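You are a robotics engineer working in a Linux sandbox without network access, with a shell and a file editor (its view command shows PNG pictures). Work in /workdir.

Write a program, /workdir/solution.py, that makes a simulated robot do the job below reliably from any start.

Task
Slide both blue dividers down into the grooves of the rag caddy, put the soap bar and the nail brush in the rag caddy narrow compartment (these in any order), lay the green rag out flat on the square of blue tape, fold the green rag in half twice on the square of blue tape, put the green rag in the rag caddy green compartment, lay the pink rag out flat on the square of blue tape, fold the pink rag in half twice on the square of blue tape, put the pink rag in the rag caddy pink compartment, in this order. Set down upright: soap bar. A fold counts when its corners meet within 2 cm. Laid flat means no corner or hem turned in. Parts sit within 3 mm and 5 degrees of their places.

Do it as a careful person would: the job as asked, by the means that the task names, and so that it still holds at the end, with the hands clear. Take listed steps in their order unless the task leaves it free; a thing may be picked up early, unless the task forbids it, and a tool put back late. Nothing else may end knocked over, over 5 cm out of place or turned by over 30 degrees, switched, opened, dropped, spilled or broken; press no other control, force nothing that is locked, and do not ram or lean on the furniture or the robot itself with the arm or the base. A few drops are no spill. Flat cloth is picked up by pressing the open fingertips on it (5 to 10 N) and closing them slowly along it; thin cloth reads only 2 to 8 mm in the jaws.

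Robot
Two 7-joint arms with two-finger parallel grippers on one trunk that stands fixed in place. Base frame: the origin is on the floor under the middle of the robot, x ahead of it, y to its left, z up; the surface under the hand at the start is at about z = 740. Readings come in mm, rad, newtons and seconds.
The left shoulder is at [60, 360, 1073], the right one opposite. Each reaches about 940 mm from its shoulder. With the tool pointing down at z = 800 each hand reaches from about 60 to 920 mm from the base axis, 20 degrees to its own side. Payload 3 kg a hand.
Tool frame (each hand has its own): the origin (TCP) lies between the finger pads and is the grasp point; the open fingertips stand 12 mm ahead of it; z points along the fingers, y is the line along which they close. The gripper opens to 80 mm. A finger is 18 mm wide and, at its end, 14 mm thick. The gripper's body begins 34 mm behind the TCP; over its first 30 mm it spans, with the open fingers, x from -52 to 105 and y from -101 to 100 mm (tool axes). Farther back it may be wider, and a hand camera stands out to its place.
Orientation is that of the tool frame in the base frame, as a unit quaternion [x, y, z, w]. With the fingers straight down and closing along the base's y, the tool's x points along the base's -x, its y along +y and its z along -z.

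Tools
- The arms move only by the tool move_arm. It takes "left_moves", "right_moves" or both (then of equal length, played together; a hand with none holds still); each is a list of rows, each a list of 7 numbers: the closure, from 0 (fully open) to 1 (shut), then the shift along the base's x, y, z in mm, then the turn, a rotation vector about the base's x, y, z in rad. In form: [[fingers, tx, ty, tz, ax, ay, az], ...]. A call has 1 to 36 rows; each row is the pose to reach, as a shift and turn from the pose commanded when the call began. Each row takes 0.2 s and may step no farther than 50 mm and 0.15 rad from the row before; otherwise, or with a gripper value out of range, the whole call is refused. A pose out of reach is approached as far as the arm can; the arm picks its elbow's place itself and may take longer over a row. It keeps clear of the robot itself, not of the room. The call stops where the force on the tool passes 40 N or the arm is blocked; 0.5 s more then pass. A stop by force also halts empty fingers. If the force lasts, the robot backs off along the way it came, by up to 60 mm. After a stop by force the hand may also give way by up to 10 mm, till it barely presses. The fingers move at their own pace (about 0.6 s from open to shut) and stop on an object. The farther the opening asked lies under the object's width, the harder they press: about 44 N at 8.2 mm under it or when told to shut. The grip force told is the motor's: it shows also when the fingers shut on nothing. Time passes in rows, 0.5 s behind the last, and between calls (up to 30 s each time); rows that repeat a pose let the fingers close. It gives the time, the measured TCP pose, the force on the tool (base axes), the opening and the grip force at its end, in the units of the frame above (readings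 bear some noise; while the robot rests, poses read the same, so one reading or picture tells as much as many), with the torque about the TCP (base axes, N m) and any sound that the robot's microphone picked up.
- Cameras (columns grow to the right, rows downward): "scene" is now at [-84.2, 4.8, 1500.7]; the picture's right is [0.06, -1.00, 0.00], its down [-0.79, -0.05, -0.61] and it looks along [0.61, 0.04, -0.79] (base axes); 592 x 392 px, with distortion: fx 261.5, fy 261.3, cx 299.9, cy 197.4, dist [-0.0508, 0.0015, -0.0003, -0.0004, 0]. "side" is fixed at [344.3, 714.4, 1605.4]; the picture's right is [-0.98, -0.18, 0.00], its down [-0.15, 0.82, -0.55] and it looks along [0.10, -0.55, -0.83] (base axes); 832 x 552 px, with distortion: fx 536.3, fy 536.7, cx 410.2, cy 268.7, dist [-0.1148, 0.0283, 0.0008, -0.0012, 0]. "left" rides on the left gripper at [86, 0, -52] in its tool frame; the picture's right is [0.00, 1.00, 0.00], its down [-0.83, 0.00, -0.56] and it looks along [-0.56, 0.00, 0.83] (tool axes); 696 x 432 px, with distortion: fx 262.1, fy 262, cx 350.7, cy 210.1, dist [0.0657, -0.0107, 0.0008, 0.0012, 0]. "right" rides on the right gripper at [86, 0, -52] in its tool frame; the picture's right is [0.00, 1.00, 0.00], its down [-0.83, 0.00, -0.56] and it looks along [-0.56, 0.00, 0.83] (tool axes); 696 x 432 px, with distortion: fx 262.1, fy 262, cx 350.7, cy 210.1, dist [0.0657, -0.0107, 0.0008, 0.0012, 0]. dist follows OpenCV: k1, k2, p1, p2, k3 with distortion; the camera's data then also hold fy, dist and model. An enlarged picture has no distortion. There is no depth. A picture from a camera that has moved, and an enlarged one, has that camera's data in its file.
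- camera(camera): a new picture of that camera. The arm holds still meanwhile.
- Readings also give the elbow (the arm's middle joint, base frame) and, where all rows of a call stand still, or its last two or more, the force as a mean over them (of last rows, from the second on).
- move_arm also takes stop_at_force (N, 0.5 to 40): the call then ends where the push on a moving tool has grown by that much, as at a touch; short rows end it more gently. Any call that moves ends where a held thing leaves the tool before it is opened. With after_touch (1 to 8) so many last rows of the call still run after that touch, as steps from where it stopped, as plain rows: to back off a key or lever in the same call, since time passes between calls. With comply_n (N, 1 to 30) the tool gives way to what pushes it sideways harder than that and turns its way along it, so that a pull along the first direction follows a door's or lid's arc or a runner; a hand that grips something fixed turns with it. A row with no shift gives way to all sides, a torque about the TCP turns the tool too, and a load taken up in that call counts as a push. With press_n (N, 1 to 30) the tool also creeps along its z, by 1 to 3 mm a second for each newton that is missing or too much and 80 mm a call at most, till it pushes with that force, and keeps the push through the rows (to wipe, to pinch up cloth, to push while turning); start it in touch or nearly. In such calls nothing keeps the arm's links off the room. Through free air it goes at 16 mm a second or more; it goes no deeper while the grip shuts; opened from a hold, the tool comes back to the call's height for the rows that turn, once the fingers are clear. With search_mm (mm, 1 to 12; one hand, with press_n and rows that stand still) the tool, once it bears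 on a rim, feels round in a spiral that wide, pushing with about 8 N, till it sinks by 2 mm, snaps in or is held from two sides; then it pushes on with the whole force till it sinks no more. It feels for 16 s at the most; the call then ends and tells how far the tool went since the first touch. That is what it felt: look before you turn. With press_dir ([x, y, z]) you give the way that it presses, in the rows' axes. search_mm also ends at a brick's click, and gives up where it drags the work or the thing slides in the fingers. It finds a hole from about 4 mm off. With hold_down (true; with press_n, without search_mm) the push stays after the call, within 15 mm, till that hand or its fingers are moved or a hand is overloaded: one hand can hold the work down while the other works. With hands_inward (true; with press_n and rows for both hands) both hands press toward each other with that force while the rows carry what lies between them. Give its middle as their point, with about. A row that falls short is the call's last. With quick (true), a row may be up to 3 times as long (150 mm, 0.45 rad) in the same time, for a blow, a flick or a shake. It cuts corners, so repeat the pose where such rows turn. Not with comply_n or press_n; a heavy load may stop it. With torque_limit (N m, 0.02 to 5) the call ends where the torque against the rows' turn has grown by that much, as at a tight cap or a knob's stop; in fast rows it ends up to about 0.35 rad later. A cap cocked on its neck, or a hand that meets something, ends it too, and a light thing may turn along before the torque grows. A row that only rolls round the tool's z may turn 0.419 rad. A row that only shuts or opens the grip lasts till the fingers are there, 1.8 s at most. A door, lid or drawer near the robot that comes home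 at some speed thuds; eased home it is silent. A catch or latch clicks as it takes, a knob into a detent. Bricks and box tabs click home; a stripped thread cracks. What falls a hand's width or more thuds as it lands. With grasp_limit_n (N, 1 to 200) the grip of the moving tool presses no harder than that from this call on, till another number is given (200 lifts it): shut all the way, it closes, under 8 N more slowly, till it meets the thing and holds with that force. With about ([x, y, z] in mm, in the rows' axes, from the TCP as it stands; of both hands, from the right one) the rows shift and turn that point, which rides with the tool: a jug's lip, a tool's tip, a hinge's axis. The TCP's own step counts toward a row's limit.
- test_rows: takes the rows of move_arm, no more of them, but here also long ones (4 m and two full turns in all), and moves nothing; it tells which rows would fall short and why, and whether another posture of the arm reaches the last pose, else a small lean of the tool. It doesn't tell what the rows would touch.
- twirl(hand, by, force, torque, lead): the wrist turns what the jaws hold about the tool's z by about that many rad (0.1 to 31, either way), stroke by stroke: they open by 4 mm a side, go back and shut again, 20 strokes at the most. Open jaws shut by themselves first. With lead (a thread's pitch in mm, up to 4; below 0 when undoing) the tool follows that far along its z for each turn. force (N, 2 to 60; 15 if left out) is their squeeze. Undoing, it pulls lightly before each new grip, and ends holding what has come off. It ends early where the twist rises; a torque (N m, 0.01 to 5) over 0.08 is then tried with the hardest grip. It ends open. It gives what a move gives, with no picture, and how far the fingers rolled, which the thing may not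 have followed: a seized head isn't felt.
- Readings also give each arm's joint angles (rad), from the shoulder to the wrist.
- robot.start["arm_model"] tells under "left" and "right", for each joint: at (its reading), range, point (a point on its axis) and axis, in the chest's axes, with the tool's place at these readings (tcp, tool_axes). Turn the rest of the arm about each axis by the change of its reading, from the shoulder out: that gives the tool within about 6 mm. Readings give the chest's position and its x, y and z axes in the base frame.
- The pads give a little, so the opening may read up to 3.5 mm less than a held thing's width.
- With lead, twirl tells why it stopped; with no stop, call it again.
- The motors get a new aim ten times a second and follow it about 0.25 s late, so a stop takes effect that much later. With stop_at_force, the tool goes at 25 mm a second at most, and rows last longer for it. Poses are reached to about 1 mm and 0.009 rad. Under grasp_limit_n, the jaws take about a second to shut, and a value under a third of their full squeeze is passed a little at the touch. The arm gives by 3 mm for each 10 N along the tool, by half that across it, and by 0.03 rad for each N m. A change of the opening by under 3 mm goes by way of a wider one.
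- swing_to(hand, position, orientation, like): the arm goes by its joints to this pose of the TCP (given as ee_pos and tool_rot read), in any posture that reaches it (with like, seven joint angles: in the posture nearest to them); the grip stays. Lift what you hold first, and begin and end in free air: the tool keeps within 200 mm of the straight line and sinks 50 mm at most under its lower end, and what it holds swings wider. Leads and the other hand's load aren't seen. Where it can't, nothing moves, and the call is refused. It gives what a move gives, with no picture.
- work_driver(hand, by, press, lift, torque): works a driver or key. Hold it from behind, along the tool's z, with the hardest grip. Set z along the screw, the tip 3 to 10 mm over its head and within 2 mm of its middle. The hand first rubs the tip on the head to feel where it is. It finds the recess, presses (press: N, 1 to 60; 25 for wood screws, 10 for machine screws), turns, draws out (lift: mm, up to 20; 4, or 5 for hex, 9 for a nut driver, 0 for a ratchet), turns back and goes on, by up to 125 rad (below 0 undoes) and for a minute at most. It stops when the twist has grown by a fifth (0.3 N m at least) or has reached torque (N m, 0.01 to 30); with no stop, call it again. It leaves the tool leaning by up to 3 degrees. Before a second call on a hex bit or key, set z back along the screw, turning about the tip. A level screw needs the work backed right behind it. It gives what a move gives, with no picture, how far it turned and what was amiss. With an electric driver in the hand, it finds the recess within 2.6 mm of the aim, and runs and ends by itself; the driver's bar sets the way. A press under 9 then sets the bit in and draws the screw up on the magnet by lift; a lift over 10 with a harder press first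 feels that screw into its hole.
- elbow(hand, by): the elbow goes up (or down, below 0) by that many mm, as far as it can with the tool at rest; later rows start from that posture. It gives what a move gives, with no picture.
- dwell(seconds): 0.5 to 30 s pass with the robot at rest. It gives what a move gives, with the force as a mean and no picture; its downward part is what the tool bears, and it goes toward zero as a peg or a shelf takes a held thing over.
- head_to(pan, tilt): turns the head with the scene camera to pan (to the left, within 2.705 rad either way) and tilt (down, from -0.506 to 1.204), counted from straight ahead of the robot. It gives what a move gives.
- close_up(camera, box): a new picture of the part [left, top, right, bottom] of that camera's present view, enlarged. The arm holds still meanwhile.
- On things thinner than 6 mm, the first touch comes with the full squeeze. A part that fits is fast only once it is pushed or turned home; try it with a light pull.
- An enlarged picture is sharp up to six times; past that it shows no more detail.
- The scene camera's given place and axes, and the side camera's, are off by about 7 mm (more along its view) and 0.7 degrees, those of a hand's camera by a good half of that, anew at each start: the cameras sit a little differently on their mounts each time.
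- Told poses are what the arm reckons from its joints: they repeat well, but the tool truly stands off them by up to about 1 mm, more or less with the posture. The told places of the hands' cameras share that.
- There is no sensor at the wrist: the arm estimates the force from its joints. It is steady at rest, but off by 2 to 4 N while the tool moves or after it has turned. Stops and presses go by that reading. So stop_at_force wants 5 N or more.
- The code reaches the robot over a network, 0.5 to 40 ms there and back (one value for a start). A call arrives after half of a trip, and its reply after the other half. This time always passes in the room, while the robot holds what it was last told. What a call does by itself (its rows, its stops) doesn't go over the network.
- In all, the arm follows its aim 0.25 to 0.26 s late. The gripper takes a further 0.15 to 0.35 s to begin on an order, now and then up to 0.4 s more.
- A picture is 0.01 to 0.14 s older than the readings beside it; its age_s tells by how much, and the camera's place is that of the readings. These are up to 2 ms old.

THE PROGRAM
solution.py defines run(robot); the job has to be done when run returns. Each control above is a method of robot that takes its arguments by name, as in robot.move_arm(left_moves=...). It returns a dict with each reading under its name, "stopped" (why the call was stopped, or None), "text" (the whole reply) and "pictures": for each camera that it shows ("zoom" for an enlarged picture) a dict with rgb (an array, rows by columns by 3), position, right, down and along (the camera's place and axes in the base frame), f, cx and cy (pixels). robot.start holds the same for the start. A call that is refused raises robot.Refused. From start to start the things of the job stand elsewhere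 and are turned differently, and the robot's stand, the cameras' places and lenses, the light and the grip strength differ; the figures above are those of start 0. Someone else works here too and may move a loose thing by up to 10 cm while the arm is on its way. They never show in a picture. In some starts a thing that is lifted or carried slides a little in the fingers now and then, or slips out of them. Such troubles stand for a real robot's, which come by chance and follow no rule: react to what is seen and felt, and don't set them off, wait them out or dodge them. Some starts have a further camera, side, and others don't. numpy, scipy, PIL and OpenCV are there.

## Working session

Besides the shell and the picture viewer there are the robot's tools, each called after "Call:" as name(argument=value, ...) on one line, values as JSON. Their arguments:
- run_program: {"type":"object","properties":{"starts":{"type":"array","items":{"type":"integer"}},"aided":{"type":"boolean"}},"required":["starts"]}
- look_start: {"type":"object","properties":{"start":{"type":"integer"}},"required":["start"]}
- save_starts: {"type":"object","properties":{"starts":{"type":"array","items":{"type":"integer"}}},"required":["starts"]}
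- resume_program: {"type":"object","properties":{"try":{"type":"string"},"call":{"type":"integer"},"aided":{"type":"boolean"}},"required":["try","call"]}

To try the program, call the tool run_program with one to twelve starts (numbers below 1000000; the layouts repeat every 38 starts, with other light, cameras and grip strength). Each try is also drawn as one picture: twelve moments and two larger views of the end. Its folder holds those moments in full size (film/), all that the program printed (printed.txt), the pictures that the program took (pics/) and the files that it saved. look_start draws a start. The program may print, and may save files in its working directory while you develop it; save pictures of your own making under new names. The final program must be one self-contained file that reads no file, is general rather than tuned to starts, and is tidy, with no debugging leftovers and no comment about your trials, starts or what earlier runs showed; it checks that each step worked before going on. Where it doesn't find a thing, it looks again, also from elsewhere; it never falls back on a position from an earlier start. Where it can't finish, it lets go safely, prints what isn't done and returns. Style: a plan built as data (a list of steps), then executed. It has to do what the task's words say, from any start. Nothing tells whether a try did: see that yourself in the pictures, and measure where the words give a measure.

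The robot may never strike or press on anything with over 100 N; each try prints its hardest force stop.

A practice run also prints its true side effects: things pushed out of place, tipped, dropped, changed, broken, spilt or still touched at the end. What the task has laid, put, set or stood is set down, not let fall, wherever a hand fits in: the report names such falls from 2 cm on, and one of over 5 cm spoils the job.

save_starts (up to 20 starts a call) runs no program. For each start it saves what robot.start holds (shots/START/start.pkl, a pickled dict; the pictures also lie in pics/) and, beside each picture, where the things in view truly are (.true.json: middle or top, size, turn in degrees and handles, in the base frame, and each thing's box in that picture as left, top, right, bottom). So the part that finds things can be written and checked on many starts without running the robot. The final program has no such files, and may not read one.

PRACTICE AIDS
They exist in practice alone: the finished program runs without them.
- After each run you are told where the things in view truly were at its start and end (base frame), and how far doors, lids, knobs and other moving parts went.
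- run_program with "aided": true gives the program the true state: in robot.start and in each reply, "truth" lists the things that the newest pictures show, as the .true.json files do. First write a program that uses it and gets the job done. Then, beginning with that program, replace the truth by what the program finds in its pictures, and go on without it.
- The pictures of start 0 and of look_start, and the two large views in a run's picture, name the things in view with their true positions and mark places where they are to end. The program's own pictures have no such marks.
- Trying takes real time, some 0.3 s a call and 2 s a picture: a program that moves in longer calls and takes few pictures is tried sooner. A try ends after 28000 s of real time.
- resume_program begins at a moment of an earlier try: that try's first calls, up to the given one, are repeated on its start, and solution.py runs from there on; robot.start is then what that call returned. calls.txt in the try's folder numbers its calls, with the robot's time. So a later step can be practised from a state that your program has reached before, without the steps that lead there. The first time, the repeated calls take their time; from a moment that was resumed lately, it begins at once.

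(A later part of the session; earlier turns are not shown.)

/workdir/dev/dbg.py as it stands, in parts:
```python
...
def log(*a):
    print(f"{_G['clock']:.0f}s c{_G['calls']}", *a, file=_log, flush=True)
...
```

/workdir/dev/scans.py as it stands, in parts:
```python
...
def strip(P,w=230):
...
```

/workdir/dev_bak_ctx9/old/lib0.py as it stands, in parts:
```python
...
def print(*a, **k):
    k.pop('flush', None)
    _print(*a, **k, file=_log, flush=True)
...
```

```bash
cd /workdir/dev; cat p7_d_fold.py p9_plan.py p9_run.py plan_full.py dbg.py tr2.py
```

```text
# ---------------------------------------------------------------- folding a rag and stowing it

HALF = RAG / 2


def outline_in(job, view, colour, centre, span, z):
    """The outline of the rag, or of as much of it as a hand's picture shows, taken at the height z."""
    top = TopView(view, centre - span, centre + span, TABLE + z, 0.7)
    mask = rag_mask(job, top, colour)
    if mask.sum() < 8000:
        raise Dropped
    return Outline(top, mask)


def side_grips(corners):
    """Where the hands pinch a flat rag in the middle of its left and right hems."""
    ends = {"left": (corners[0] + corners[3]) / 2, "right": (corners[1] + corners[2]) / 2}
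    across = unit(ends["left"] - ends["right"])
    return {h: (ends[h] - SIGN[h] * 18 * across, facing(h) + wrap(bearing(across) - QUARTER)) for h in HANDS}


def fold_once(job, colour):
    """Lifts the flat rag along its middle line and lays it down doubled, with its hems away from the robot."""
    rig = job.rig
    corners = np.array([corner.point for corner in square_corners(job, job.outline)])
    rig.move({h: [Aim(at(eased(h, xy), TABLE + 190), yaw, 0, 0, 30)] for h, (xy, yaw) in side_grips(corners).items()}, rest=1)
    for hand, pair in zip(HANDS, ((0, 3), (1, 2))):
        found = outline_in(job, rig.look(hand), colour, corners.mean(axis=0), 190, 1.5).corners()
        for k in pair:
            nearest = min(found, key=lambda corner: norm(corner.point - corners[k]), default=None)
            if nearest is None or norm(nearest.point - corners[k]) > 14:
                raise Dropped
            dbg_corner(colour, corners[k], nearest.point)  #D
            if nearest.flaw < 1:
                corners[k] = (corners[k] + nearest.point) / 2
    grips = side_grips(corners)
    half = norm(grips["left"][0] - grips["right"][0]) / 2
    pinch(rig, grips, 30, good=(0.9, 8.5))
    x, y = max(job.square[0], 440), job.station()[1]
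    carry(rig, {h: [height(TABLE + 60, pace=25), height(TABLE + 155, pace=40),
                    Aim((x + 160, y + SIGN[h] * half, TABLE + 150), facing(h))] for h in HANDS})
    ramp = ((160, 132, 48), (60, 85, 30), (-45, 32, 30), (-55, 25, 10))
    carry(rig, {h: [Aim((x + dx, None, TABLE + dz), pace=pace) for dx, dz, pace in ramp] for h in HANDS})
    rig.move({h: [Aim(gap=20)] for h in HANDS})
    rig.move({h: [Aim((x - 75, None, TABLE + 50), pace=15), height(TABLE + 120)] for h in HANDS})
    job.rags[colour] = rectangle(HALF / 2 + 20, HALF, (x, y))
    job.outline = see_rag(job, colour)
    depth, length = sorted(cv2.minAreaRect(job.outline.hull.astype(np.float32))[1])
    log('   strip box', round(depth, 1), round(length, 1), round(job.outline.area / RAG ** 2, 3))  #D
    if not (HALF - 14 < depth < HALF + 9 and RAG - 12 < length < RAG + 11 and job.outline.area > 0.455 * RAG ** 2):
        dbg_strip(job.outline, colour, np.r_[job.outline.centre, 0], job.outline.body, np.zeros(2))  #D
        raise Dropped


def hem_of_strip(outline, colour):
    """The middle of the doubled rag's far edge and that edge's slant, as a pose."""
    far = outline.edge[(outline.edge[:, 0] > outline.centre[0] + 25) & (np.abs(outline.edge[:, 1] - outline.centre[1]) < 105)]
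    slant = -math.atan(np.polyfit(far[:, 1], far[:, 0], 1)[0])
    pose = np.r_[far.mean(axis=0), slant]
    own = to_own(pose, outline.body)
    sides = np.percentile(own[(own[:, 0] > -45) & (own[:, 0] < -5), 1], (1, 99))
    dbg_strip(outline, colour, pose, own, sides)  #D
    return np.r_[to_world(pose, vec(0, sides.mean())), slant]


def fold_again(job, colour):
    """Lifts the doubled rag along its short middle line and lays it down in four layers, with the fold to the left."""
    rig, hem = job.rig, hem_of_strip(job.outline, colour)
    insets = {"left": -108.0, "right": -20.0}
    yaws = {"left": 0.0, "right": math.pi}
    pinch(rig, {h: (to_world(hem, vec(insets[h], 0)), yaws[h] + hem[2]) for h in HANDS}, 56, -0.38, 2.0, (3.2, 8.5))
    y = job.square[1]
    carry(rig, {h: [height(TABLE + 60, pace=25), height(TABLE + 148, pace=35),
                    Aim((hem[0] + insets[h], y - 130, None), yaws[h], roll=-SIGN[h] * 0.5, pace=30)] for h in HANDS}, rest=2)
    ramp = ((-130, 134, 0.5), (20, 102, 0.5), (80, 70, 0.45), (110, 32, 0.1))
    carry(rig, {h: [Aim((None, y + dy, TABLE + dz), roll=-SIGN[h] * roll, pace=25) for dy, dz, roll in ramp] for h in HANDS})
    rig.move({h: [Aim(gap=24)] for h in HANDS})
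    rig.move({h: [height(TABLE + 80, roll=0, pace=20),
                  Aim((hem[0] + insets[h] - SIGN[h] * 44, y + 90 + SIGN[h] * 150, TABLE + 190))] for h in HANDS})
    job.rags[colour] = rectangle(HALF / 2, HALF / 2, (hem[0] - 64, y + 52))
    see_pack(job, colour)


def see_pack(job, colour):
    """The twice folded rag from straight above. It has to be as small and as square as it is when its corners meet."""
    centre = see_rag(job, colour).centre
    job.rig.travel("left", centre + (42, 0), TABLE + 145, 0.0, 0.59, gap=80)
    pack = outline_in(job, job.rig.look("left"), colour, centre, 120, 6)
    dbg_pack(pack, colour)  #D
    short, long = sorted(cv2.minAreaRect(pack.hull.astype(np.float32))[1])
    log('   pack box', round(short, 1), round(long, 1), 'fill', round(pack.area / short / long, 3))  #D
    if not (HALF - 14 < short < HALF + 9 and long < HALF + 16 and pack.area > 0.88 * short * long):
        raise Dropped
    return pack


def way_in(middle, across):
    """The way along which the left hand best draws a rag into the compartment, and the hand's yaw for it."""
    def ease(way):
        yaw = easy_yaw("left", middle, bearing(way) - QUARTER, 2 * math.pi)
        room = min(min(200 * wrist_room("left", xy, yaw), reach_of("left", xy) - 300, 820 - reach_of("left", xy), 90)
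                   for xy in (middle - 135 * way, middle + 60 * way))
        return room - 10 * abs(yaw), way, yaw

    return max((ease(side * heading(across)) for side in (-1, 1)), key=lambda choice: choice[0])[1:]


def stow(job, colour):
    """Takes the folded rag at its fold, draws it over the caddy's wall and lets it down in its compartment."""
    rig, caddy = job.rig, job.caddy
    locate(job, caddy, "left")
    place_caddy(job)
    for gap in (46, 56, 64):
        pack = see_pack(job, colour)
        grip = vec(np.mean(pack.extent(vec(1, 0))), pack.extent(vec(0, 1))[1] + 16 - gap / 2)
        rig.travel("left", grip, TABLE + 35, 0.0, 0.0, -0.06, gap)
        press(rig, {"left": grip}, TOUCH + 0.5)
        rig.go("left", Aim(gap=0))
        say(rig, 'pack pinched', 'left')  #D
        if rig.width("left") > 3:
            break
        open_hands(rig, ["left"], gap)
    middle = caddy.spot((0, MATS[colour]))
    way, yaw = way_in(middle, caddy.pose[2])
    carry(rig, {"left": [Aim((None, grip[1] - 30, TABLE + 80), roll=0, pace=25), Aim((None, grip[1] - 60, TABLE + 165), pace=30),
                         height(TABLE + 205), Aim(at(middle - 135 * way, TABLE + 205), yaw, gentle=True),
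                         height(TABLE + 155, pace=25)]}, rest=2)
    ramp = ((-110, 145), (-40, 105), (20, 85), (58, 60), (60, 32))
    carry(rig, {"left": [Aim(at(middle + s * way, TABLE + dz), pace=20) for s, dz in ramp]})
    rig.go("left", Aim(at(middle + 54 * way, TABLE + 32), gap=18))
    rig.go("left", height(TABLE + 90, pace=25), height(TABLE + 160, gap=80))
    job.rags.pop(colour, None)
    if not is_stowed(job, colour):
        raise Dropped


def is_stowed(job, colour):
    """Whether nothing of the rag shows on the walls round its compartment."""
    caddy, y = job.caddy, MATS[colour]
    locate(job, caddy, "left")
    view = job.rig.wide["left"]
    keep([view], 'stowed', caddy=caddy.pose, colour=colour); dbg_spread('STOWED', colour, caddy.pose, (0, y))  #D
    steps = np.arange(-80, 81, 2)
    ends = [(groove, FLOOR + 2 * DIVIDER[2]) for groove in GROOVES] + [(-196.5, RIM)]
    walls = [lattice((-86.5, 86.5), y + steps, (RIM,))] + [lattice(steps, (end,), (z,)) for end, z in ends if abs(end - y) < 90]
    tint = view.tint(view.sample(view.project(carried(frame_of(caddy.pose), np.concatenate(walls)))[None]))
    log('   on the walls', np.count_nonzero(has_colour(tint, colour)))  #D
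    return np.count_nonzero(has_colour(tint, colour)) < 12


# ---------------------------------------------------------------- the plan

# If a step fails, the work is taken up again back steps before it, till the step has had its tries.
Step = collections.namedtuple("Step", "title action arguments back tries", defaults=((), 0, 2))


def take_stock(job):
    survey(job, job.caddy, job.board)
    for colour in MATS:
        sight_rag(job, colour)


def make_plan(job):
    plan = [
        Step("find the square of tape", find_square),
        Step("find the caddy, the board and the rags", take_stock),
        Step("slide the caddy clear of the square", place_caddy),
        Step("bring the board within reach", fetch_board),
        Step("measure the caddy", learn_caddy),
        Step("slide the first divider into its grooves", install, (job.dividers[0], seat_divider, GROOVES[0])),
        Step("slide the second divider into its grooves", install, (job.dividers[1], seat_divider, GROOVES[1])),
        Step("put the nail brush in the narrow compartment", install, (job.brush, stand_brush, -22.0)),
        Step("stand the soap bar in the narrow compartment", install, (job.soap, stand_soap, 33.0)),
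    ]
    for colour in ("green", "pink"):
        plan += [
            Step(f"lay the {colour} rag out flat", lay_flat, (colour,)),
            Step(f"fold the {colour} rag in half", fold_once, (colour,), 1, 6),
            Step(f"fold the {colour} rag in half again", fold_again, (colour,), 2, 6),
            Step(f"put the {colour} rag in its compartment", stow, (colour,), 3, 4),
        ]
    return plan + [Step("slide the board and the caddy back", put_back)]


def let_go(job, step):
    """Sets down whatever the hands hold after a step has failed, and takes them away."""
    if step.action in (lay_flat, fold_once, fold_again, stow):
        set_down_cloth(job)
        job.rags.pop(step.arguments[0], None)
    elif step.action is install:
        empty_hands(job)
    else:
        open_hands(job.rig, HANDS, 80)
    job.rig.park()


def attempt(job, action, *arguments):
    """Runs an action. Returns what went wrong, or None."""
    try:
        action(job, *arguments)
    except Dropped:
        log('SETBACK', action.__name__, job.rig.width('left'), job.rig.width('right'))  #D
        return "the thing slipped, or did not come to lie as it should"
    except Exception as error:
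        import traceback; log('TROUBLE' if isinstance(error, Trouble) else 'CRASH ' + traceback.format_exc(), error)  #D
        return str(error) or type(error).__name__
    return None


def run(robot):
    dbg_truth(robot.start)  #D
    job = Job(robot)
    _G['job'] = job  #D
    plan, failures, index = make_plan(job), collections.Counter(), 0
    while index < len(plan):
        step = plan[index]
        log('=====', step.title); dbg_state(job)  #D
        fault = attempt(job, step.action, *step.arguments)
        if fault is None:
            index += 1
            continue
        attempt(job, let_go, step)
        failures[index] += 1
        if failures[index] >= step.tries:
            print(f"Stopped at '{step.title}': {fault}.")
            print("Not done:", "; ".join(later.title for later in plan[index:-1] or plan[-1:]) + ".")
            if index < len(plan) - 1 and attempt(job, put_back):
                print(f"Also not done: {plan[-1].title}.")
            break
        index -= step.back
    job.rig.park()
    job.rig.look('scene'); log('done'); dbg_end(job)  #D
_run = run  #D
def run(robot):  #D
    try: _run(robot)  #D
    except Cap: pass  #D


# ---------------------------------------------------------------- the plan

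# If a step fails, the work is taken up again back steps before it, till the step has had its tries.
Step = collections.namedtuple("Step", "title action arguments back tries", defaults=((), 0, 2))


def take_stock(job):
    survey(job, job.caddy, job.board)
    for colour in MATS:
        sight_rag(job, colour)


def make_plan(job):
    plan = [
        Step("find the square of tape", find_square),
        Step("find the caddy, the board and the rags", take_stock),
        Step("slide the caddy clear of the square", place_caddy),
        Step("bring the board within reach", fetch_board),
        Step("measure the caddy", learn_caddy),
        Step("slide the first divider into its grooves", install, (job.dividers[0], seat_divider, GROOVES[0])),
        Step("slide the second divider into its grooves", install, (job.dividers[1], seat_divider, GROOVES[1])),
        Step("put the nail brush in the narrow compartment", install, (job.brush, stand_brush, -22.0)),
        Step("stand the soap bar in the narrow compartment", install, (job.soap, stand_soap, 33.0)),
    ]
    for colour in ("green", "pink"):
        plan += [
            Step(f"lay the {colour} rag out flat", lay_flat, (colour,)),
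            Step(f"fold the {colour} rag in half", fold_once, (colour,), 1, 6),
            Step(f"fold the {colour} rag in half again", fold_again, (colour,), 2, 6),
            Step(f"put the {colour} rag in its compartment", stow, (colour,), 3, 4),
        ]
    return plan + [Step("slide the board and the caddy back", put_back)]
_G['cap'] = 1450


import time, pickle
_log = open('log.txt', 'w')
_arms = open('arms.txt', 'w')
_G = {'n': 0, 'truth': {}, 'clock': 0, 'calls': 0}
np.set_printoptions(precision=1, suppress=True, linewidth=200)
def log(*a):
    print(f"{_G['clock']:.0f}s c{_G['calls']}", *a, file=_log, flush=True)
class Cap(BaseException): pass
def dbg_reply(rig, control, reply):
    if reply.get('clock', 0) > _G.get('cap', 1e9): log('CAP'); print('CAP'); raise Cap
    _G['calls'] += 1
    _G['clock'] = reply.get('clock', _G['clock'])
    if reply.get('stopped'): log('   STOP', reply['stopped'][8:75])
    extra = [l for l in reply['text'].split('\n') if control == 'move_arm' and not l.startswith(('clock', 'left_', 'right_', 'chest', 'head', 'left joints', 'right joints', 'stopped', 'hardest', 'stops so'))]
    if extra: log('   TEXT', ' | '.join(extra)[:220])
    dbg_truth(reply)
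    if control in ('move_arm', 'elbow', 'swing_to'):
        print(_G['calls'], control, *[f"{h[0]} {rig.place(h).round().astype(int).tolist()} e{np.round(reply[h + '_elbow']).astype(int).tolist()} s{rig.arms[h].elbow(rig.joints(h))[1]:.0f} q{rig.joints(h).round(2).tolist()}" for h in HANDS], file=_arms, flush=True)
def dbg_truth(reply):
    if reply.get('truth'):
        _G['truth'].pop('dividers', None) if any(t['name'] == 'divider' for t in reply['truth']) else None
        for t in reply['truth']:
            if t['name'] == 'divider': _G['truth'].setdefault('dividers', []).append(t)
            else: _G['truth'][t['name']] = t
def tpose(name):
    t = _G['truth'].get(name)
    return vec(*(t.get('centre') or t['top'])[:2], math.radians(t['yaw'])) if t else None
def dbg_pose(tag, name, *poses):
    t = tpose(name)
    log(tag, name, _G.get('fit'), *[np.r_[p[:2], math.degrees(p[2])] if t is None else np.r_[p[:2] - t[:2], math.degrees(wrap(p[2] - t[2]))] for p in poses])
def dbg_box(tag, name, placed):
    ts = _G['truth'].get('dividers', []) if name == 'divider' else [_G['truth'][name]] if name in _G['truth'] else []
    t = min(ts, key=lambda t: norm(t['centre'] - placed[:3, 3])) if ts else None
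    log(tag, name, _G.get('fit'), placed[:3, 3], 'tilt', round(math.degrees(math.acos(min(1, placed[2, 2]))), 1), *(['err', placed[:3, 3] - t['centre'], 'true tilt', t['tilt']] if t else []))
def say(rig, tag, *hands):
    log(tag, *[f"| {h[0]} p{rig.place(h)} y{math.degrees(rig.state(h)[3]):.1f} F{rig.force(h)} w{rig.width(h)}" for h in hands or HANDS])
def true_rag(colour):
    t = _G['truth'].get(colour + ' rag')
    if not t: return None
    c = np.array(t['own_corners'])
    log('      TRUE', colour, c.astype(int).tolist(), 'sides', np.round(np.linalg.norm(c - np.roll(c, -1, 0), axis=1)).astype(int).tolist(), 'open', t['lies_open'], 'top', t['top_z'])
    return c
def dbg_top(top, tag, lines=(), dots=(), colour=None):
    im = np.ascontiguousarray(np.clip(top.rgb * top.seen[..., None], 0, 255).astype(np.uint8)[::-1, ::-1, ::-1])
    def px(P):
        c = top.cells(np.array(P)); return np.rint(np.stack([top.seen.shape[1] - 1 - c[..., 1], top.seen.shape[0] - 1 - c[..., 0]], -1)).astype(np.int32)
    for l in lines: cv2.polylines(im, [px(l)], True, (255, 255, 255), 1)
    for d in dots: cv2.circle(im, tuple(px(d).tolist()), 4, (0, 0, 255), -1)
    t = _G['truth'].get(str(colour) + ' rag')
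    for i, c in enumerate(t['own_corners'] if t else []):
        cv2.circle(im, tuple(px(c).tolist()), 3, (0, 0, 0), 1); cv2.putText(im, str(i), tuple((px(c) + 4).tolist()), 0, 0.45, (0, 0, 0))
    _G['n'] += 1
    cv2.putText(im, f"{_G['n']} {tag}", (4, im.shape[0] - 6), 0, 0.6, (0, 255, 255), 2)
    cv2.imwrite(f"d{_G['n']:02d}_{tag.split()[0]}.jpg", im)
def keep(views, tag, **more):
    out = [dict(rgb=v.rgb.astype(np.uint8), camera=v.camera, view=dict(position=v.place, right=v.axes[0], down=v.axes[1], along=v.axes[2], f=v.focal[0], fy=v.focal[1], cx=v.centre[0], cy=v.centre[1], dist=v.dist), wood=v.wood, truth=dict(_G['truth']), **more) for v in views]
    _G['n'] += 1
    pickle.dump(out, open(f"k{_G['n']:02d}_{tag}.pkl", 'wb'))
def dbg_state(job):
    rig = job.rig
    st = dict(fix={k: v.tolist() for k, v in rig.fix.items()}, wood={k: v.tolist() for k, v in rig.wood.items()}, gap=rig.gap,
              square=None if job.square is None else job.square.tolist(), things=[(None if t.pose is None else t.pose.tolist(), None if t.home is None else t.home.tolist()) for t in (job.caddy, job.board)])
    _G.setdefault('states', {})[_G['calls']] = st
    pickle.dump(_G['states'], open('states.pkl', 'wb'))
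def dbg_name(tag, ext='jpg'):
    _G['n'] += 1
    return f"d{_G['n']:02d}_{tag}.{ext}"
def dbg_outline(o, colour, corners, hems):
    c = true_rag(colour)
    cc = [k.point for k in o.corners() if k.flaw < 1]
    err = [] if c is None else [np.round(min((p - k[:2] for k in c), key=norm)).astype(int).tolist() for p in cc]
    log(f'OUTLINE area {o.area / RAG ** 2:.3f} corners {len(cc)} err {err} hems {len(hems)} flat {corners is not None}')
    dbg_top(o.top, f'outline {o.area / RAG ** 2:.2f} h{len(hems)}', [], cc, colour)
    pickle.dump(dict(rgb=o.top.rgb.astype(np.uint8), tint=o.top.tint.astype(np.float16), low=o.top.low, truth=c, colour=colour), open(f"d{_G['n']:02d}_top.pkl", 'wb'))
def dbg_scan(profiles, fit, colour):
    tr = []
    for p in profiles:
        if p.truth:
            k = np.array(p.truth['own_corners']); tr.append(to_own(p.pose, k[np.argmin(k[:, 2])]))
    log('SCAN length', round(HANG_Z - fit.x[2]), 'tip', fit.x, 'miss', np.abs(fit.fun).max().round(1), *(['true', np.mean(tr, 0), np.ptp(tr, axis=0), 'corner drops', np.sort(HANG_Z - k[:, 2]).astype(int)] if tr else []))
    ims = []
    for p in profiles:
        im = np.ascontiguousarray(np.clip(p.rgb, 0, 255).astype(np.uint8)[::-1, :, ::-1])
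        cv2.drawContours(im, cv2.findContours(p.mask[::-1].astype(np.uint8), cv2.RETR_EXTERNAL, cv2.CHAIN_APPROX_NONE)[0], -1, (255, 255, 255), 1)
        ims.append(im[:, 70:-70])
    im = np.zeros((300, 200, 3), np.uint8)
    for dz, col in ((56, (0, 0, 200)), (36, (0, 160, 0)), (17, (255, 80, 0))):
        for c in section(profiles, fit.x, dz): cv2.circle(im, (int(100 + c[0]), int(150 - c[1])), 1, col, -1)
    for e, w in hems_of(section(profiles, fit.x, 56)): cv2.line(im, (int(100 + e[0]), int(150 - e[1])), (int(100 + e[0] + 20 * w[0]), int(150 - e[1] - 20 * w[1])), (255, 255, 255))
    cv2.circle(im, (100, 150), 2, (0, 255, 255), -1); cv2.circle(im, (int(100 + fit.x[0]), int(150 - fit.x[1])), 2, (255, 255, 255), -1)
    name = dbg_name('scan'); cv2.imwrite(name, np.hstack(ims + [im]))
    pickle.dump([{k: (v.astype(np.uint8) if k == 'rgb' else v) for k, v in p.__dict__.items()} for p in profiles], open(name[:-3] + 'pkl', 'wb'))
def dbg_took(rig, free, colour, before, profile, goal, miss):
    after = rig.look(free); t = _G['truth'].get(colour + ' rag')
    log('TOOK', free, 'w', rig.width(free), 'miss', miss, 'off', rig.place(free) - goal, 'corners at', np.sort(np.linalg.norm(np.array(t['own_corners']) - rig.place(free), axis=1)).astype(int) if t else '')
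    ims = [cv2.resize(v.rgb[::-1, 150:-150, ::-1].astype(np.uint8), (275, 300)) for v in (before, after)]
    cv2.imwrite(dbg_name('took'), np.hstack([np.ascontiguousarray(np.clip(profile.rgb, 0, 255).astype(np.uint8)[::-1, 70:-70, ::-1])] + ims))
def dbg_side(rig, middle):
    v = rig.zoom('scene', box_corners(vec(10, 200, 160), middle - (0, 0, 130)))
    cv2.imwrite(dbg_name('spread'), v.rgb[..., ::-1].astype(np.uint8))
def dbg_corner(colour, before, after):
    t = _G['truth'].get(colour + ' rag')
    if t: log('   corner err scene', *[min((p - np.array(k[:2]) for k in t['own_corners']), key=norm) for p in (before, after)])
def dbg_spread(tag, colour, pose=None, own=(0, 0)):
    t = _G['truth'].get(colour + ' rag')
    if not t: return
    c = np.array(t['own_corners']); c = c if pose is None else to_own(pose, c) - (*own, TABLE)
    c = c[np.argsort(c[:, 2])]
    log(tag, colour, 'spread', np.linalg.norm(c[:, None] - c[None], axis=2).max().round(1), c.round().astype(int).tolist(), 'top', t['top_z'], 'open', t['lies_open'])
def dbg_strip(o, colour, pose, own, sides):
    t = _G['truth'].get(colour + ' rag')
    if t:
        c = to_own(pose, np.array(t['own_corners'])) - (0, sides.mean(), TABLE); c = c[np.lexsort((c[:, 2], c[:, 1] > 0))]
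        log('FOLD1 miss', c[1] - c[0], c[3] - c[2], 'corners', c.round().astype(int).tolist(), 'top', t['top_z'])
    log('   strip slant', round(pose[2], 3), 'x', np.percentile(own[:, 0], (0.5, 99.5)), 'y', np.ptp(sides).round(1), 'area', round(o.area / RAG ** 2, 3))
    dbg_top(o.top, 'strip', [], [], colour)
    pickle.dump(dict(rgb=o.top.rgb.astype(np.uint8), tint=o.top.tint.astype(np.float16), low=o.top.low, step=o.top.step, truth=t, colour=colour), open(f"d{_G['n']:02d}_strip.pkl", 'wb'))
def dbg_pack(o, colour):
    ex, ey = o.extent(vec(1, 0)), o.extent(vec(0, 1))
    dbg_spread('FOLD2', colour, vec(ex[1], ey[0], 0))
    log('   pack', np.ptp(ex).round(1), np.ptp(ey).round(1), 'area', round(o.area / RAG ** 2, 3))
    dbg_top(o.top, 'pack', [], [], colour)
    pickle.dump(dict(rgb=o.top.rgb.astype(np.uint8), tint=o.top.tint.astype(np.float16), low=o.top.low, step=o.top.step, truth=_G['truth'].get(colour + ' rag'), colour=colour), open(f"d{_G['n']:02d}_pack.pkl", 'wb'))
def dbg_drop(job, hold):
    if not _G.get('drops'): return
    rng = _G.setdefault('rng', np.random.default_rng(int(abs(job.rig.robot.start['left_ee_pos'][0] * 10))))
    _G.setdefault('which', [job.dividers[rng.integers(2)], (job.brush, job.soap)[rng.integers(2)]])
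    part = hold.part
    if part not in _G['which']: return
    _G['which'].remove(part)
    hold.lift()
    own = (0, GROOVES[job.dividers.index(part)]) if part.half is DIVIDER else (0, NARROW)
    goal = part.standing(job.caddy.pose, own, 0 if part.half is DIVIDER else QUARTER)
    share = rng.choice([0.0, 0.3, 0.5, 0.8, 1.0])
    here = job.rig.state('left'); there = hold.aim(goal, 72).after(here)
    s = here + share * (there - here)
    hold.go(Aim(s[:3], s[3], rng.uniform(-0.3, 0.3), rng.uniform(-0.25, 0.25)))
    job.rig.go('left', Aim(gap=60), rest=2)
    log('DELIBERATE', part.name, share)
    raise Dropped
def dbg_found(part, placed, strength, sights):
    ts = _G['truth'].get('dividers', []) if part.name == 'divider' else [_G['truth'][part.name]] if part.name in _G['truth'] else []
    t = min(ts, key=lambda t: norm(t['centre'] - placed[:3, 3])) if ts else None
    long = placed[:3, int(np.argmax(part.half))]
    log('FOUND', part.name, round(strength, 2), placed[:3, 3], 'up', placed[2, :3].round(2).tolist(), 'yaw', round(math.degrees(bearing(long))), *(['err', placed[:3, 3] - t['centre'], 'true yaw', t['yaw'], 'tilt', t['tilt']] if t else []))
    ims = []
    for view, picture in sights:
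        im = np.ascontiguousarray(view.rgb[..., ::-1].astype(np.uint8)); c = np.rint(view.project(carried(placed, box_corners(part.half)))).astype(int)
        for i, j in itertools.combinations(range(8), 2):
            if i ^ j in (1, 2, 4): cv2.line(im, tuple(c[i].tolist()), tuple(c[j].tolist()), (0, 0, 255), 1)
        ims.append(im[:, 100:-100])
    cv2.imwrite(dbg_name('found'), np.vstack([np.hstack(ims[:2]), np.hstack(ims[2:])]))
    keep([v for v, _ in sights], 'found', part=part.name, caddy=_G['job'].caddy.pose, board=_G['job'].board.pose, square=_G['job'].square)
def dbg_end(job):
    for colour in MATS: dbg_spread('END', colour, job.caddy.pose, (0, MATS[colour]))
import sys,re,glob
for d in sorted(glob.glob(f'/workdir/runs/{sys.argv[1]}_start*'),key=lambda d:int(d.split('start')[1])):
    out=''
    for l in open(d+'/log.txt'):
        c=l.split()[1] if l[0].isdigit() else ''
        if '=====' in l: out+='\n  ['+l.split('===== ')[1].strip()[:14]+']'
        elif m:=re.search(r'OUTLINE area (\S+) corners (\d+) .* hems (\d)',l): out+=f' |{c} {m[1][1:4]}c{m[2]}h{m[3]}'
        elif m:=re.search(r'SCAN length (\d+)',l): out+=f' L{m[1]}'
        elif m:=re.search(r'TOOK \w+ w (\S+).*corners at \[(.*)\]',l): out+=' t'+('('+','.join(m[2].split()[:3])+')' if float(m[1])>.9 else 'X')
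        elif m:=re.search(r'relay sense (\S+)',l): out+=' R'+m[1]
        elif m:=re.search(r'diagonals (\S+) (\S+)',l): out+=f' d{float(m[1]):.0f}/{float(m[2]):.0f}'
        elif 'STOP' in l: out+=f' STOP{c}'
        elif 'DROPPED' in l: out+=f' DROP{c}'
        elif 'FLAT' in l: out+=f' FLAT{c}'
        elif m:=re.search(r'FOLD1 miss (\[.*?\]) (\[.*?\])',l): out+=' F1'+re.sub(r'\s+',' ',m[1]+m[2])
        elif m:=re.search(r'(FOLD2|STOWED) \w+ spread (\S+)',l): out+=f' {m[1]}{c}={m[2]}'
        elif 'TROUBLE' in l or 'Traceback' in l: out+=' TROUBLE'
    print('##',d.split('/')[-1],out)
```

```bash
cd /workdir/dev; cat > tr2.py <<'EOF'
import sys,re,glob
for d in sorted(glob.glob(f'/workdir/runs/{sys.argv[1]}_start*'),key=lambda d:int(d.split('start')[1])):
    out=''
    if len(sys.argv)>2 and d.split('start')[1] not in sys.argv[2:]: continue
    for l in open(d+'/log.txt'):
        c=l.split()[1] if l[0].isdigit() else ''
        if '=====' in l:
            if 'rag' in l and 'find' not in l: out+='\n  ['+l.split()[0]+' '+l.split('===== ')[1].strip().replace('the ','').replace('rag ','')[:24]+']'
        elif m:=re.search(r'OUTLINE area (\S+) corners (\d+) .* hems (\d+) flat (\w)',l): out+=f' |{c} {float(m[1])*100:.0f}c{m[2]}h{m[3]}'
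        elif m:=re.search(r'SCAN length (\d+)',l): out+=f' L{m[1]}'
        elif m:=re.search(r'TOOK \w+ w (\S+).*corners at \[(.*)\]',l): out+=' t'+('('+','.join(m[2].split()[:3])+')' if float(m[1])>.9 else 'X')
        elif m:=re.search(r'relay sense (\S+)',l): out+=' R'+m[1]
        elif m:=re.search(r'diagonals (\S+) (\S+) measures \[(.*)\]',l): v=[float(x) for x in m[3].split()]; out+=f' d{float(m[1]):.0f}/{float(m[2]):.0f}u{max(v):.1f}@{v.index(max(v))}'
        elif 'STOP' in l: out+=f' STOP{c}'
        elif 'DROPPED' in l: out+=f' DROP{c}'
        elif 'SETBACK' in l: out+=f' SETBACK{c}'
        elif m:=re.search(r'FOLD1 miss (\[.*?\]) (\[.*?\])',l): out+=' F1'+re.sub(r'\s+',' ',m[1]+m[2])
        elif m:=re.search(r'(FOLD2|STOWED) \w+ spread (\S+)',l): out+=f' {m[1]}{c}={m[2]}'
        elif m:=re.search(r'(strip|pack) box (.*)',l): out+=f' box({m[2]})'
        elif 'TROUBLE' in l or 'Traceback' in l: out+=' TROUBLE'
    print('##',d.split('/')[-1],out)
EOF
python3 tr2.py 043
```

```text
## 043_start38  STOPc92 STOPc109
  [179s lay green out flat] |c131 26c4h0 L272 t(18,106,179) L332 t(64,66,87) |c193 58c2h3 R-1 |c207 96c4h4 d350/372u4.2@2 |c214 92c4h4 R1 |c228 92c4h4 R-1 |c242 94c4h3 d348/363u6.4@2 |c248 90c4h4 d347/365u5.1@2 |c255 97c4h4 d368/373u1.9@2 |c261 99c4h4 R1 |c275 91c4h3 R-1 |c289 94c4h4 d351/363u5.8@2 |c297 90c4h4 R1 |c311 89c3h4 R-1 |c325 94c4h3 d351/358u6.5@2 |c331 91c4h4 d347/366u5.3@2 |c337 98c4h4 d368/374u2.1@2 |c347 100c4h4 R1 |c361 83c4h3 L325 t(19,95,128) L324 t(79,111,122) |c422 74c3h3 R-1 |c436 93c4h3 d352/363u6.8@2 |c443 91c4h4 d348/366u5.5@2 |c449 98c4h4 d369/374u2.0@2 |c456 99c4h4 d372/375u1.1@2
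  [879s fold green in half] box(129.8 270.0 0.486)
  [907s fold green in half again] F1[-7. -2. 0.][7. 1. 0.] FOLD2c493=24.6 box(143.7 144.1 fill 0.935) SETBACKc493
  [964s lay green out flat] |c503 28c2h0 L177 t(18,62,77) L336 t(65,92,102) |c563 71c2h2 R-1 |c577 98c4h4 d374/377u0.6@1
  [1109s fold green in half] box(135.9 282.9 0.499) F1[ 7. 17. 6.][-21. 17. 2.] SETBACKc589
  [1140s lay green out flat] |c599 50c1h2 R-1 |c616 56c3h2 R1 |c630 95c3h4 R-1 |c644 98c4h4 d361/371u2.2@4 |c650 100c4h4 d370/378u1.6@5 |c656 100c4h4 d373/376u0.6@2
  [1267s fold green in half] box(129.0 271.9 0.482)
  [1294s fold green in half again] F1[8. 2. 3.][6. 1. 5.] FOLD2c686=29.6 box(141.3 151.9 fill 0.897) SETBACKc686
  [1341s lay green out flat] |c696 28c2h0 L269 t(21,32,139) L250 t(59,65,217)
## 043_start39  STOPc69 STOPc84 STOPc93 STOPc102 STOPc115 STOPc139 STOPc184
  [332s lay green out flat] |c205 24c2h0 L284 t(19,75,114) L341 t(63,96,114) |c266 68c2h2 R-1 |c280 92c4h4 R1 |c294 93c4h4 R-1 |c309 81c4h2 L334 tX L336 t(63,125,128) |c367 58c3h2 R-1 |c381 99c4h4 d369/377u1.6@5 |c387 100c4h4 d376/377u0.4@0
  [721s fold green in half] box(132.7 271.6 0.488)
  [749s fold green in half again] F1[18. 6.1 5. ][5. 3. 6.] FOLD2c417=43.6 box(146.2 153.9 fill 0.879) SETBACKc417
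  [804s lay green out flat] |c427 26c3h0 L286 t(27,65,188) L320 t(62,76,82) |c488 60c4h2 R-1 |c502 99c4h4 d370/376u1.1@5 |c508 100c4h4 d375/376u0.7@1
  [966s fold green in half] box(132.0 268.0 0.49)
  [994s fold green in half again] F1[6. 2. 0.][ 6. -1. 1.] FOLD2c535=27.7 box(141.3 145.8 fill 0.941)
  [1032s put green in its compart] FOLD2c541=27.7 box(141.5 145.8 fill 0.939) STOWEDc550=115.4 SETBACKc550
  [1072s lay green out flat] STOPc583 |c596 29c2h0 L225 t(24,47,171) L321 t(69,139,162) |c656 62c2h0 L316 t(31,87,119) L317 t(22,94,133) L318 t(41,68,87) |c741 57c2h1 L329 t(18,95,136)
## 043_start40  STOPc62 DROPc62 STOPc101 DROPc125 STOPc146 STOPc160 STOPc174 STOPc191
  [372s lay green out flat] |c212 26c3h0 L280 t(25,61,118) L336 t(82,86,100) |c273 63c3h2 R-1 |c288 93c4h4 d344/374u5.5@5 |c299 92c4h4 R1 |c313 85c4h4 R-1 |c328 96c3h4 d360/370u2.6@2 |c334 98c4h4 d366/380u2.5@5 |c342 99c4h4 d375/377u0.7@0
  [669s fold green in half] box(130.7 271.7 0.49)
  [698s fold green in half again] F1[10.1 4.8 0. ][-1.9 7. 1. ] FOLD2c369=42.5 box(146.9 157.4 fill 0.864) SETBACKc369
  [742s lay green out flat] |c379 26c3h0 L254 t(84,88,246) L249 t(36,42,173) L244 t(54,67,200) L240 t(43,67,185) L293 t(72,89,139) |c516 75c3h3 R-1 STOPc527 |c530 92c4h4 d356/365u4.3@2 |c536 91c4h4 d356/375u3.6@5 |c543 97c4h4 d372/374u1.4@1 |c553 97c4h4 d373/374u1.4@1 |c562 97c4h4 d372/374u1.3@1 |c572 97c4h4 d374/374u1.4@1 R-1 |c586 92c4h4 d357/360u5.6@2 |c592 98c4h4 d366/375u1.8@2 |c605 99c4h4 d369/378u1.6@5 |c611 100c4h4 d375/377u0.6@0
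  [1183s fold green in half] box(133.7 270.5 0.496)
  [1210s fold green in half again] F1[6.9 5.1 1. ][7. 1.1 1. ] FOLD2c638=31.8 box(143.1 147.3 fill 0.898) SETBACKc638
  [1257s lay green out flat] |c648 25c2h0 L249 t(30,34,139) L241 t(101,102,255) L249 tX L246 t(20,23,124)
## 043_start42  STOPc121
  [228s lay green out flat] |c141 29c4h1 L269 t(26,71,147) L324 t(53,69,123) |c201 67c3h2 R-1 |c215 100c4h4 d369/376u1.2@5 |c221 101c4h4 d375/377u0.6@0
  [414s fold green in half] box(131.3 268.0 0.489)
  [439s fold green in half again] F1[5. 5. 8.][4. 2. 1.] FOLD2c252=18.2 box(137.7 142.0 fill 0.945)
  [489s put green in its compart] FOLD2c258=18.2 box(137.5 142.1 fill 0.946) FOLD2c267=21.6 box(138.9 142.4 fill 0.94) STOWEDc276=26.0
  [537s lay pink out flat] |c281 42c3h0 L323 t(25,123,141) L333 t(63,88,92) |c342 39c2h1 L329 t(26,98,130) L335 t(72,75,118) |c404 34c0h1 L306 t(26,98,120) L322 t(66,76,83) |c464 35c2h1 L304 t(25,90,123) L335 tX L334 t(62,73,77) |c551 34c2h1 L326 t(34,79,107) L311 t(21,97,115) L330 t(99,116,120) |c637 35c1h1 L303 t(20,121,124) L335 t(50,74,75) |c698 36c2h1 L318 t(29,88,100) L330 t(74,75,78) |c759 63c3h2 R-1 |c774 94c3h4 d360/375u2.7@5 |c780 99c4h4 d374/379u1.0@1
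  [1431s fold pink in half]
## 043_start43  STOPc69 STOPc97 STOPc106 STOPc115 STOPc128 STOPc134 STOPc137 STOPc140 STOPc145 STOPc148 STOPc151 STOPc156 STOPc159 STOPc162 STOPc167 STOPc170 STOPc173 STOPc195 STOPc196 STOPc248 STOPc258 STOPc267 DROPc271 STOPc291 STOPc301 STOPc310 STOPc319 STOPc324 DROPc324 STOPc389 STOPc399 STOPc408 STOPc417 STOPc455 STOPc472
  [1016s lay green out flat] |c504 22c4h0 L269 t(22,31,156) L333 t(41,72,108) |c565 46c3h2 R-1 |c580 90c4h4 R1 |c594 98c4h4 R-1 |c608 94c4h4 R1 |c622 97c4h4 R-1 |c636 80c4h2 L322 t(22,99,137) L328 t(57,67,137) |c696 72c3h3 R-1
## 043_start45  STOPc68 STOPc101 STOPc118
  [211s lay green out flat] |c139 26c2h0 L285 t(29,73,146) L326 t(60,118,139) |c200 64c1h1 R-1 STOPc205 |c215 87c3h3 R1 |c229 87c3h3 R-1 |c244 86c4h3 R1 |c258 82c3h2 L311 t(22,96,126) L337 t(73,75,112) |c318 69c2h2 R-1 |c332 100c3h4 d367/378u2.0@5 |c338 101c3h4 d374/378u1.1@0 |c345 101c3h4 d374/378u1.2@0 R1 |c359 96c4h4 R-1 |c373 98c3h4 d370/371u1.0@0
  [712s fold green in half] box(131.6 269.5 0.483)
  [739s fold green in half again] F1[6. 2. 2.][ 2. -3. 0.] FOLD2c404=24.2 box(144.2 146.5 fill 0.926) SETBACKc404
  [794s lay green out flat] |c414 28c2h0 L182 t(64,95,100) L250 t(19,36,138) L259 t(79,85,226) L251 t(20,70,171) L327 t(76,101,102) |c552 61c5h2 R-1 |c566 90c4h4 R1 |c580 93c3h4 R-1 |c594 80c1h2 L323 t(14,73,128) L327 t(68,74,118) |c654 69c2h2 R-1 |c672 94c3h4 d362/365u2.1@3 |c678 97c3h4 d362/380u3.2@5 |c684 100c3h4 d372/376u1.7@2 R1 |c699 99c3h4 R-1 |c714 99c4h4 d366/374u1.4@4 |c721 100c4h4 d370/374u1.2@1 |c727 99c4h4 d370/374u1.2@1 |c734 99c4h4 d370/372u1.4@2 |c741 99c4h4 d371/373u1.3@2 |c748 99c4h4 d372/373u1.1@2
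  [1441s fold green in half]
## 043_start47  STOPc71
  [219s lay green out flat] |c146 25c3h0 L270 t(25,67,144) L334 t(85,90,109) |c207 74c3h2 R-1 |c222 92c4h3 R1 |c236 83c4h3 R-1 |c250 80c3h2 L298 tX L295 t(36,74,114) L313 t(24,62,164) L334 t(46,75,81) |c359 56c3h2 R-1 |c375 94c4h4 d361/369u3.0@2 |c381 99c4h4 d373/374u1.1@2 |c387 99c4h4 d374/375u1.1@2 |c393 100c4h4 d373/380u1.2@5 |c400 101c4h4 d375/380u0.8@5
  [730s fold green in half] box(133.2 271.6 0.493)
  [757s fold green in half again] F1[ 5. -1. 1.][10. -2.9 1. ] FOLD2c425=35.4 box(139.2 144.3 fill 0.937)
  [789s put green in its compart] FOLD2c432=35.4 box(138.8 143.4 fill 0.941) FOLD2c441=33.7 box(136.0 144.9 fill 0.924) STOWEDc450=25.0
  [838s lay pink out flat] |c455 34c3h0 DROPc459 |c470 35c3h0 L377 t(62,65,143) |c518 63c2h2 R-1 DROPc519 |c530 63c3h2 R-1 |c545 90c3h4 d347/358u4.9@2 |c551 90c4h4 d352/364u3.5@4 |c557 99c4h4 R-1 |c572 81c4h2 R1 |c586 100c4h4 R-1 |c600 92c4h3 R1 |c614 87c4h3 R-1 |c630 81c4h2 L344 t(67,78,115) |c666 69c3h2 R-1 |c680 80c3h2 R1 |c694 82c4h4 R-1 |c709 81c4h2 L293 t(15,110,111)
## 043_start48  STOPc72 STOPc105 STOPc122
  [230s lay green out flat] |c142 28c3h0 L281 t(25,84,167) L354 t(68,76,79) |c203 58c3h2 R-1 STOPc214 |c218 85c2h4 R1 |c232 96c4h4 R-1 |c246 98c4h4 d367/373u1.4@4 STOPc248 |c254 99c4h4 d372/374u0.7@0
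  [484s fold green in half] box(131.0 270.8 0.491)
  [510s fold green in half again] F1[ 6. -3. 4.][-9. 3. 0.] FOLD2c304=31.8 box(145.5 147.1 fill 0.916) SETBACKc304
  [583s lay green out flat] |c314 28c2h0 L150 t(57,62,69) L133 t(21,37,64) DROPc371 |c386 22c2h0 L150 t(11,14,22) L132 t(123,129,134) L137 t(13,18,27) L273 tX L338 t(86,87,98) |c522 37c2h2 L312 t(21,102,126) L327 t(63,64,81) |c583 68c3h2 R-1 |c598 91c2h2 d342/357u6.4@2 |c604 92c2h3 d353/354u6.1@2 |c610 91c2h3 R1 |c624 95c3h4 R1 |c639 88c3h4 R-1 |c656 91c3h4 d347/369u4.7@2 |c663 90c4h4 d356/362u4.6@2 |c669 94c3h4 d350/374u4.6@2 R1 |c683 88c3h3 R-1 |c700 94c4h4 d350/374u4.5@2 |c706 92c4h4 d359/362u4.8@2 |c713 96c4h4 d359/374u4.0@2 |c719 94c3h4 d356/366u4.6@2 R1 |c733 81c3h4 L321 t(21,115,132)
## 043_start50  STOPc104 STOPc121
  [212s lay green out flat] |c142 25c3h0 L277 t(22,73,167) L333 t(55,63,152) |c202 53c2h3 R-1 |c216 90c4h4 d353/363u6.1@2 |c222 97c4h4 d370/372u2.3@2 |c228 98c4h4 d370/377u1.4@2 |c234 99c4h4 d372/376u1.1@2
  [421s fold green in half] box(132.9 272.1 0.49)
  [448s fold green in half again] F1[ 6. -5. 2.][-11. 5.1 3. ] FOLD2c261=38.4 box(142.2 146.8 fill 0.899) SETBACKc261
  [493s lay green out flat] |c271 27c1h0 L329 t(20,112,146) L333 t(54,69,95) |c331 42c1h1 L330 t(18,106,119) L331 t(76,81,99) |c392 42c1h1 L314 t(18,110,141) L339 t(67,76,88) |c453 62c1h2 R-1 |c468 93c2h6 R1 |c483 97c3h6 R1 |c497 92c3h6 R-1 |c511 92c3h4 d348/370u4.0@4 |c517 94c3h4 d356/359u5.6@2 |c523 98c3h4 d354/376u4.3@2 R1 STOPc532 |c538 98c3h4 R-1 |c554 95c4h4 d355/372u3.2@5 |c560 91c3h4 d357/361u3.3@2 |c566 95c4h4 d360/374u2.5@2 R1 |c580 81c3h3 L330 t(25,119,124) L333 tX L334 t(71,80,119) |c666 69c2h4 R-1 STOPc674 |c684 85c3h4 R1 |c698 91c3h4 R-1 STOPc703 |c713 89c4h3 d349/351u7.4@2 |c720 89c3h4 R1 |c734 88c3h3 R-1 |c748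 87c3h3 R1
## 043_start52  STOPc81 DROPc81 DROPc100 STOPc121 STOPc135 STOPc149 STOPc166
  [307s lay green out flat] |c187 26c2h0 L285 t(22,53,144) L335 t(53,65,94) |c249 61c3h2 R-1 |c263 88c4h3 R1 |c277 98c4h4 R-1 |c291 80c3h2 R1 |c305 97c4h4 R-1 |c319 81c3h2 L336 t(76,104,129) |c354 58c3h2 R-1 |c369 97c4h4 R1 |c383 100c4h4 R-1 |c397 100c4h4 d373/374u0.5@2
  [774s fold green in half] box(130.6 269.9 0.488)
  [802s fold green in half again] F1[6. 2. 0.][7. 0.9 2. ] FOLD2c425=21.2 box(143.8 148.0 fill 0.904) SETBACKc425
  [847s lay green out flat] |c435 28c3h0 L262 t(25,65,153) L333 t(69,88,91) |c495 40c0h2 L310 t(23,158,159) L329 t(66,84,119) |c556 60c2h3 R-1 |c573 94c4h4 d354/377u4.1@5 |c580 100c4h4 d376/377u0.7@0
  [1123s fold green in half] box(132.7 272.0 0.493)
  [1152s fold green in half again] F1[ 4. -1. 1.][-9. 1. 0.] FOLD2c605=23.8 box(140.2 141.6 fill 0.953)
  [1191s put green in its compart] FOLD2c612=23.8 box(140.5 141.5 fill 0.956) STOWEDc621=24.1
  [1225s lay pink out flat] |c626 38c2h0 L265 t(21,109,112) L323 tX L326 t(65,98,107) |c715 64c2h2 R-1 |c732 90c4h3 d343/373u6.7@2 |c738 87c3h4 R1
## 043_start55  STOPc86 STOPc95 STOPc104 STOPc117 STOPc141 STOPc151 STOPc160 STOPc169 STOPc182 STOPc207 STOPc217 STOPc226 STOPc235 STOPc248 STOPc272 STOPc282 STOPc291 STOPc300 STOPc327
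  [655s lay green out flat] |c366 25c2h0 L288 t(35,116,118) L338 t(55,74,79) |c428 62c2h2 R-1 |c442 92c4h3 R1 |c456 95c4h4 R-1 |c471 92c4h3 d342/369u6.7@2 |c478 91c4h4 d351/365u5.0@2 |c484 98c4h4 R1 |c498 94c4h4 R-1 |c513 82c4h2 L337 t(77,82,115) |c548 62c3h3 R-1 |c566 98c4h4 d368/376u1.4@5 |c572 100c4h4 d375/375u0.6@2
  [1112s fold green in half] box(130.1 269.9 0.488)
  [1137s fold green in half again] F1[7. 2. 0.][4. 0. 6.] FOLD2c601=30.4 box(140.2 147.6 fill 0.92)
  [1186s put green in its compart] FOLD2c607=30.4 box(140.0 147.9 fill 0.921) FOLD2c616=29.7 box(139.3 150.5 fill 0.905) SETBACKc616
  [1217s lay green out flat] |c626 27c3h0 L284 t(31,53,159) L331 t(78,83,111) |c686 76c3h3 R-1 |c700 92c4h3 R1 |c714 99c4h4 R-1 |c728 94c4h4 R1
## 043_start56  STOPc120
  [212s lay green out flat] |c141 28c3h0 L254 t(27,79,182) L330 t(81,98,119) |c203 60c2h2 R-1 |c218 100c4h4 d366/376u1.6@5 |c224 101c4h4 d375/375u0.6@2
  [416s fold green in half] box(130.8 271.6 0.489)
  [444s fold green in half again] F1[6. 1. 0.][5. 1. 5.] FOLD2c255=37.8 box(143.8 146.6 fill 0.921) SETBACKc255
  [499s lay green out flat] |c265 27c3h0 L198 t(7,12,22) L186 t(25,188,193) L300 t(21,133,171) L317 t(86,90,98) |c376 67c3h2 R-1 |c390 89c4h4 d344/367u6.2@2 |c396 86c4h3 R1 |c410 97c4h4 R-1 |c424 90c4h3 d348/363u6.5@2 |c430 85c3h3 R1 |c445 91c4h3 R-1 |c460 85c4h3 L321 tX L321 tX L321 tX L321 t(34,84,106) L348 tX L353 t(64,98,129) |c614 69c3h3 R-1 |c628 99c4h4 d373/374u0.5@2
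  [1149s fold green in half] box(135.3 281.7 0.495) F1[-21. -16. 8.][ 8. -15. 1.] SETBACKc641
  [1180s lay green out flat] |c651 50c1h3 R-1 STOPc655 DROPc655 |c670 22c2h0 L213 t(20,62,143) L326 t(51,76,96) |c732 50c3h1 L277 t(23,82,147) L325 t(74,84,137) |c793 70c2h2 R-1
```

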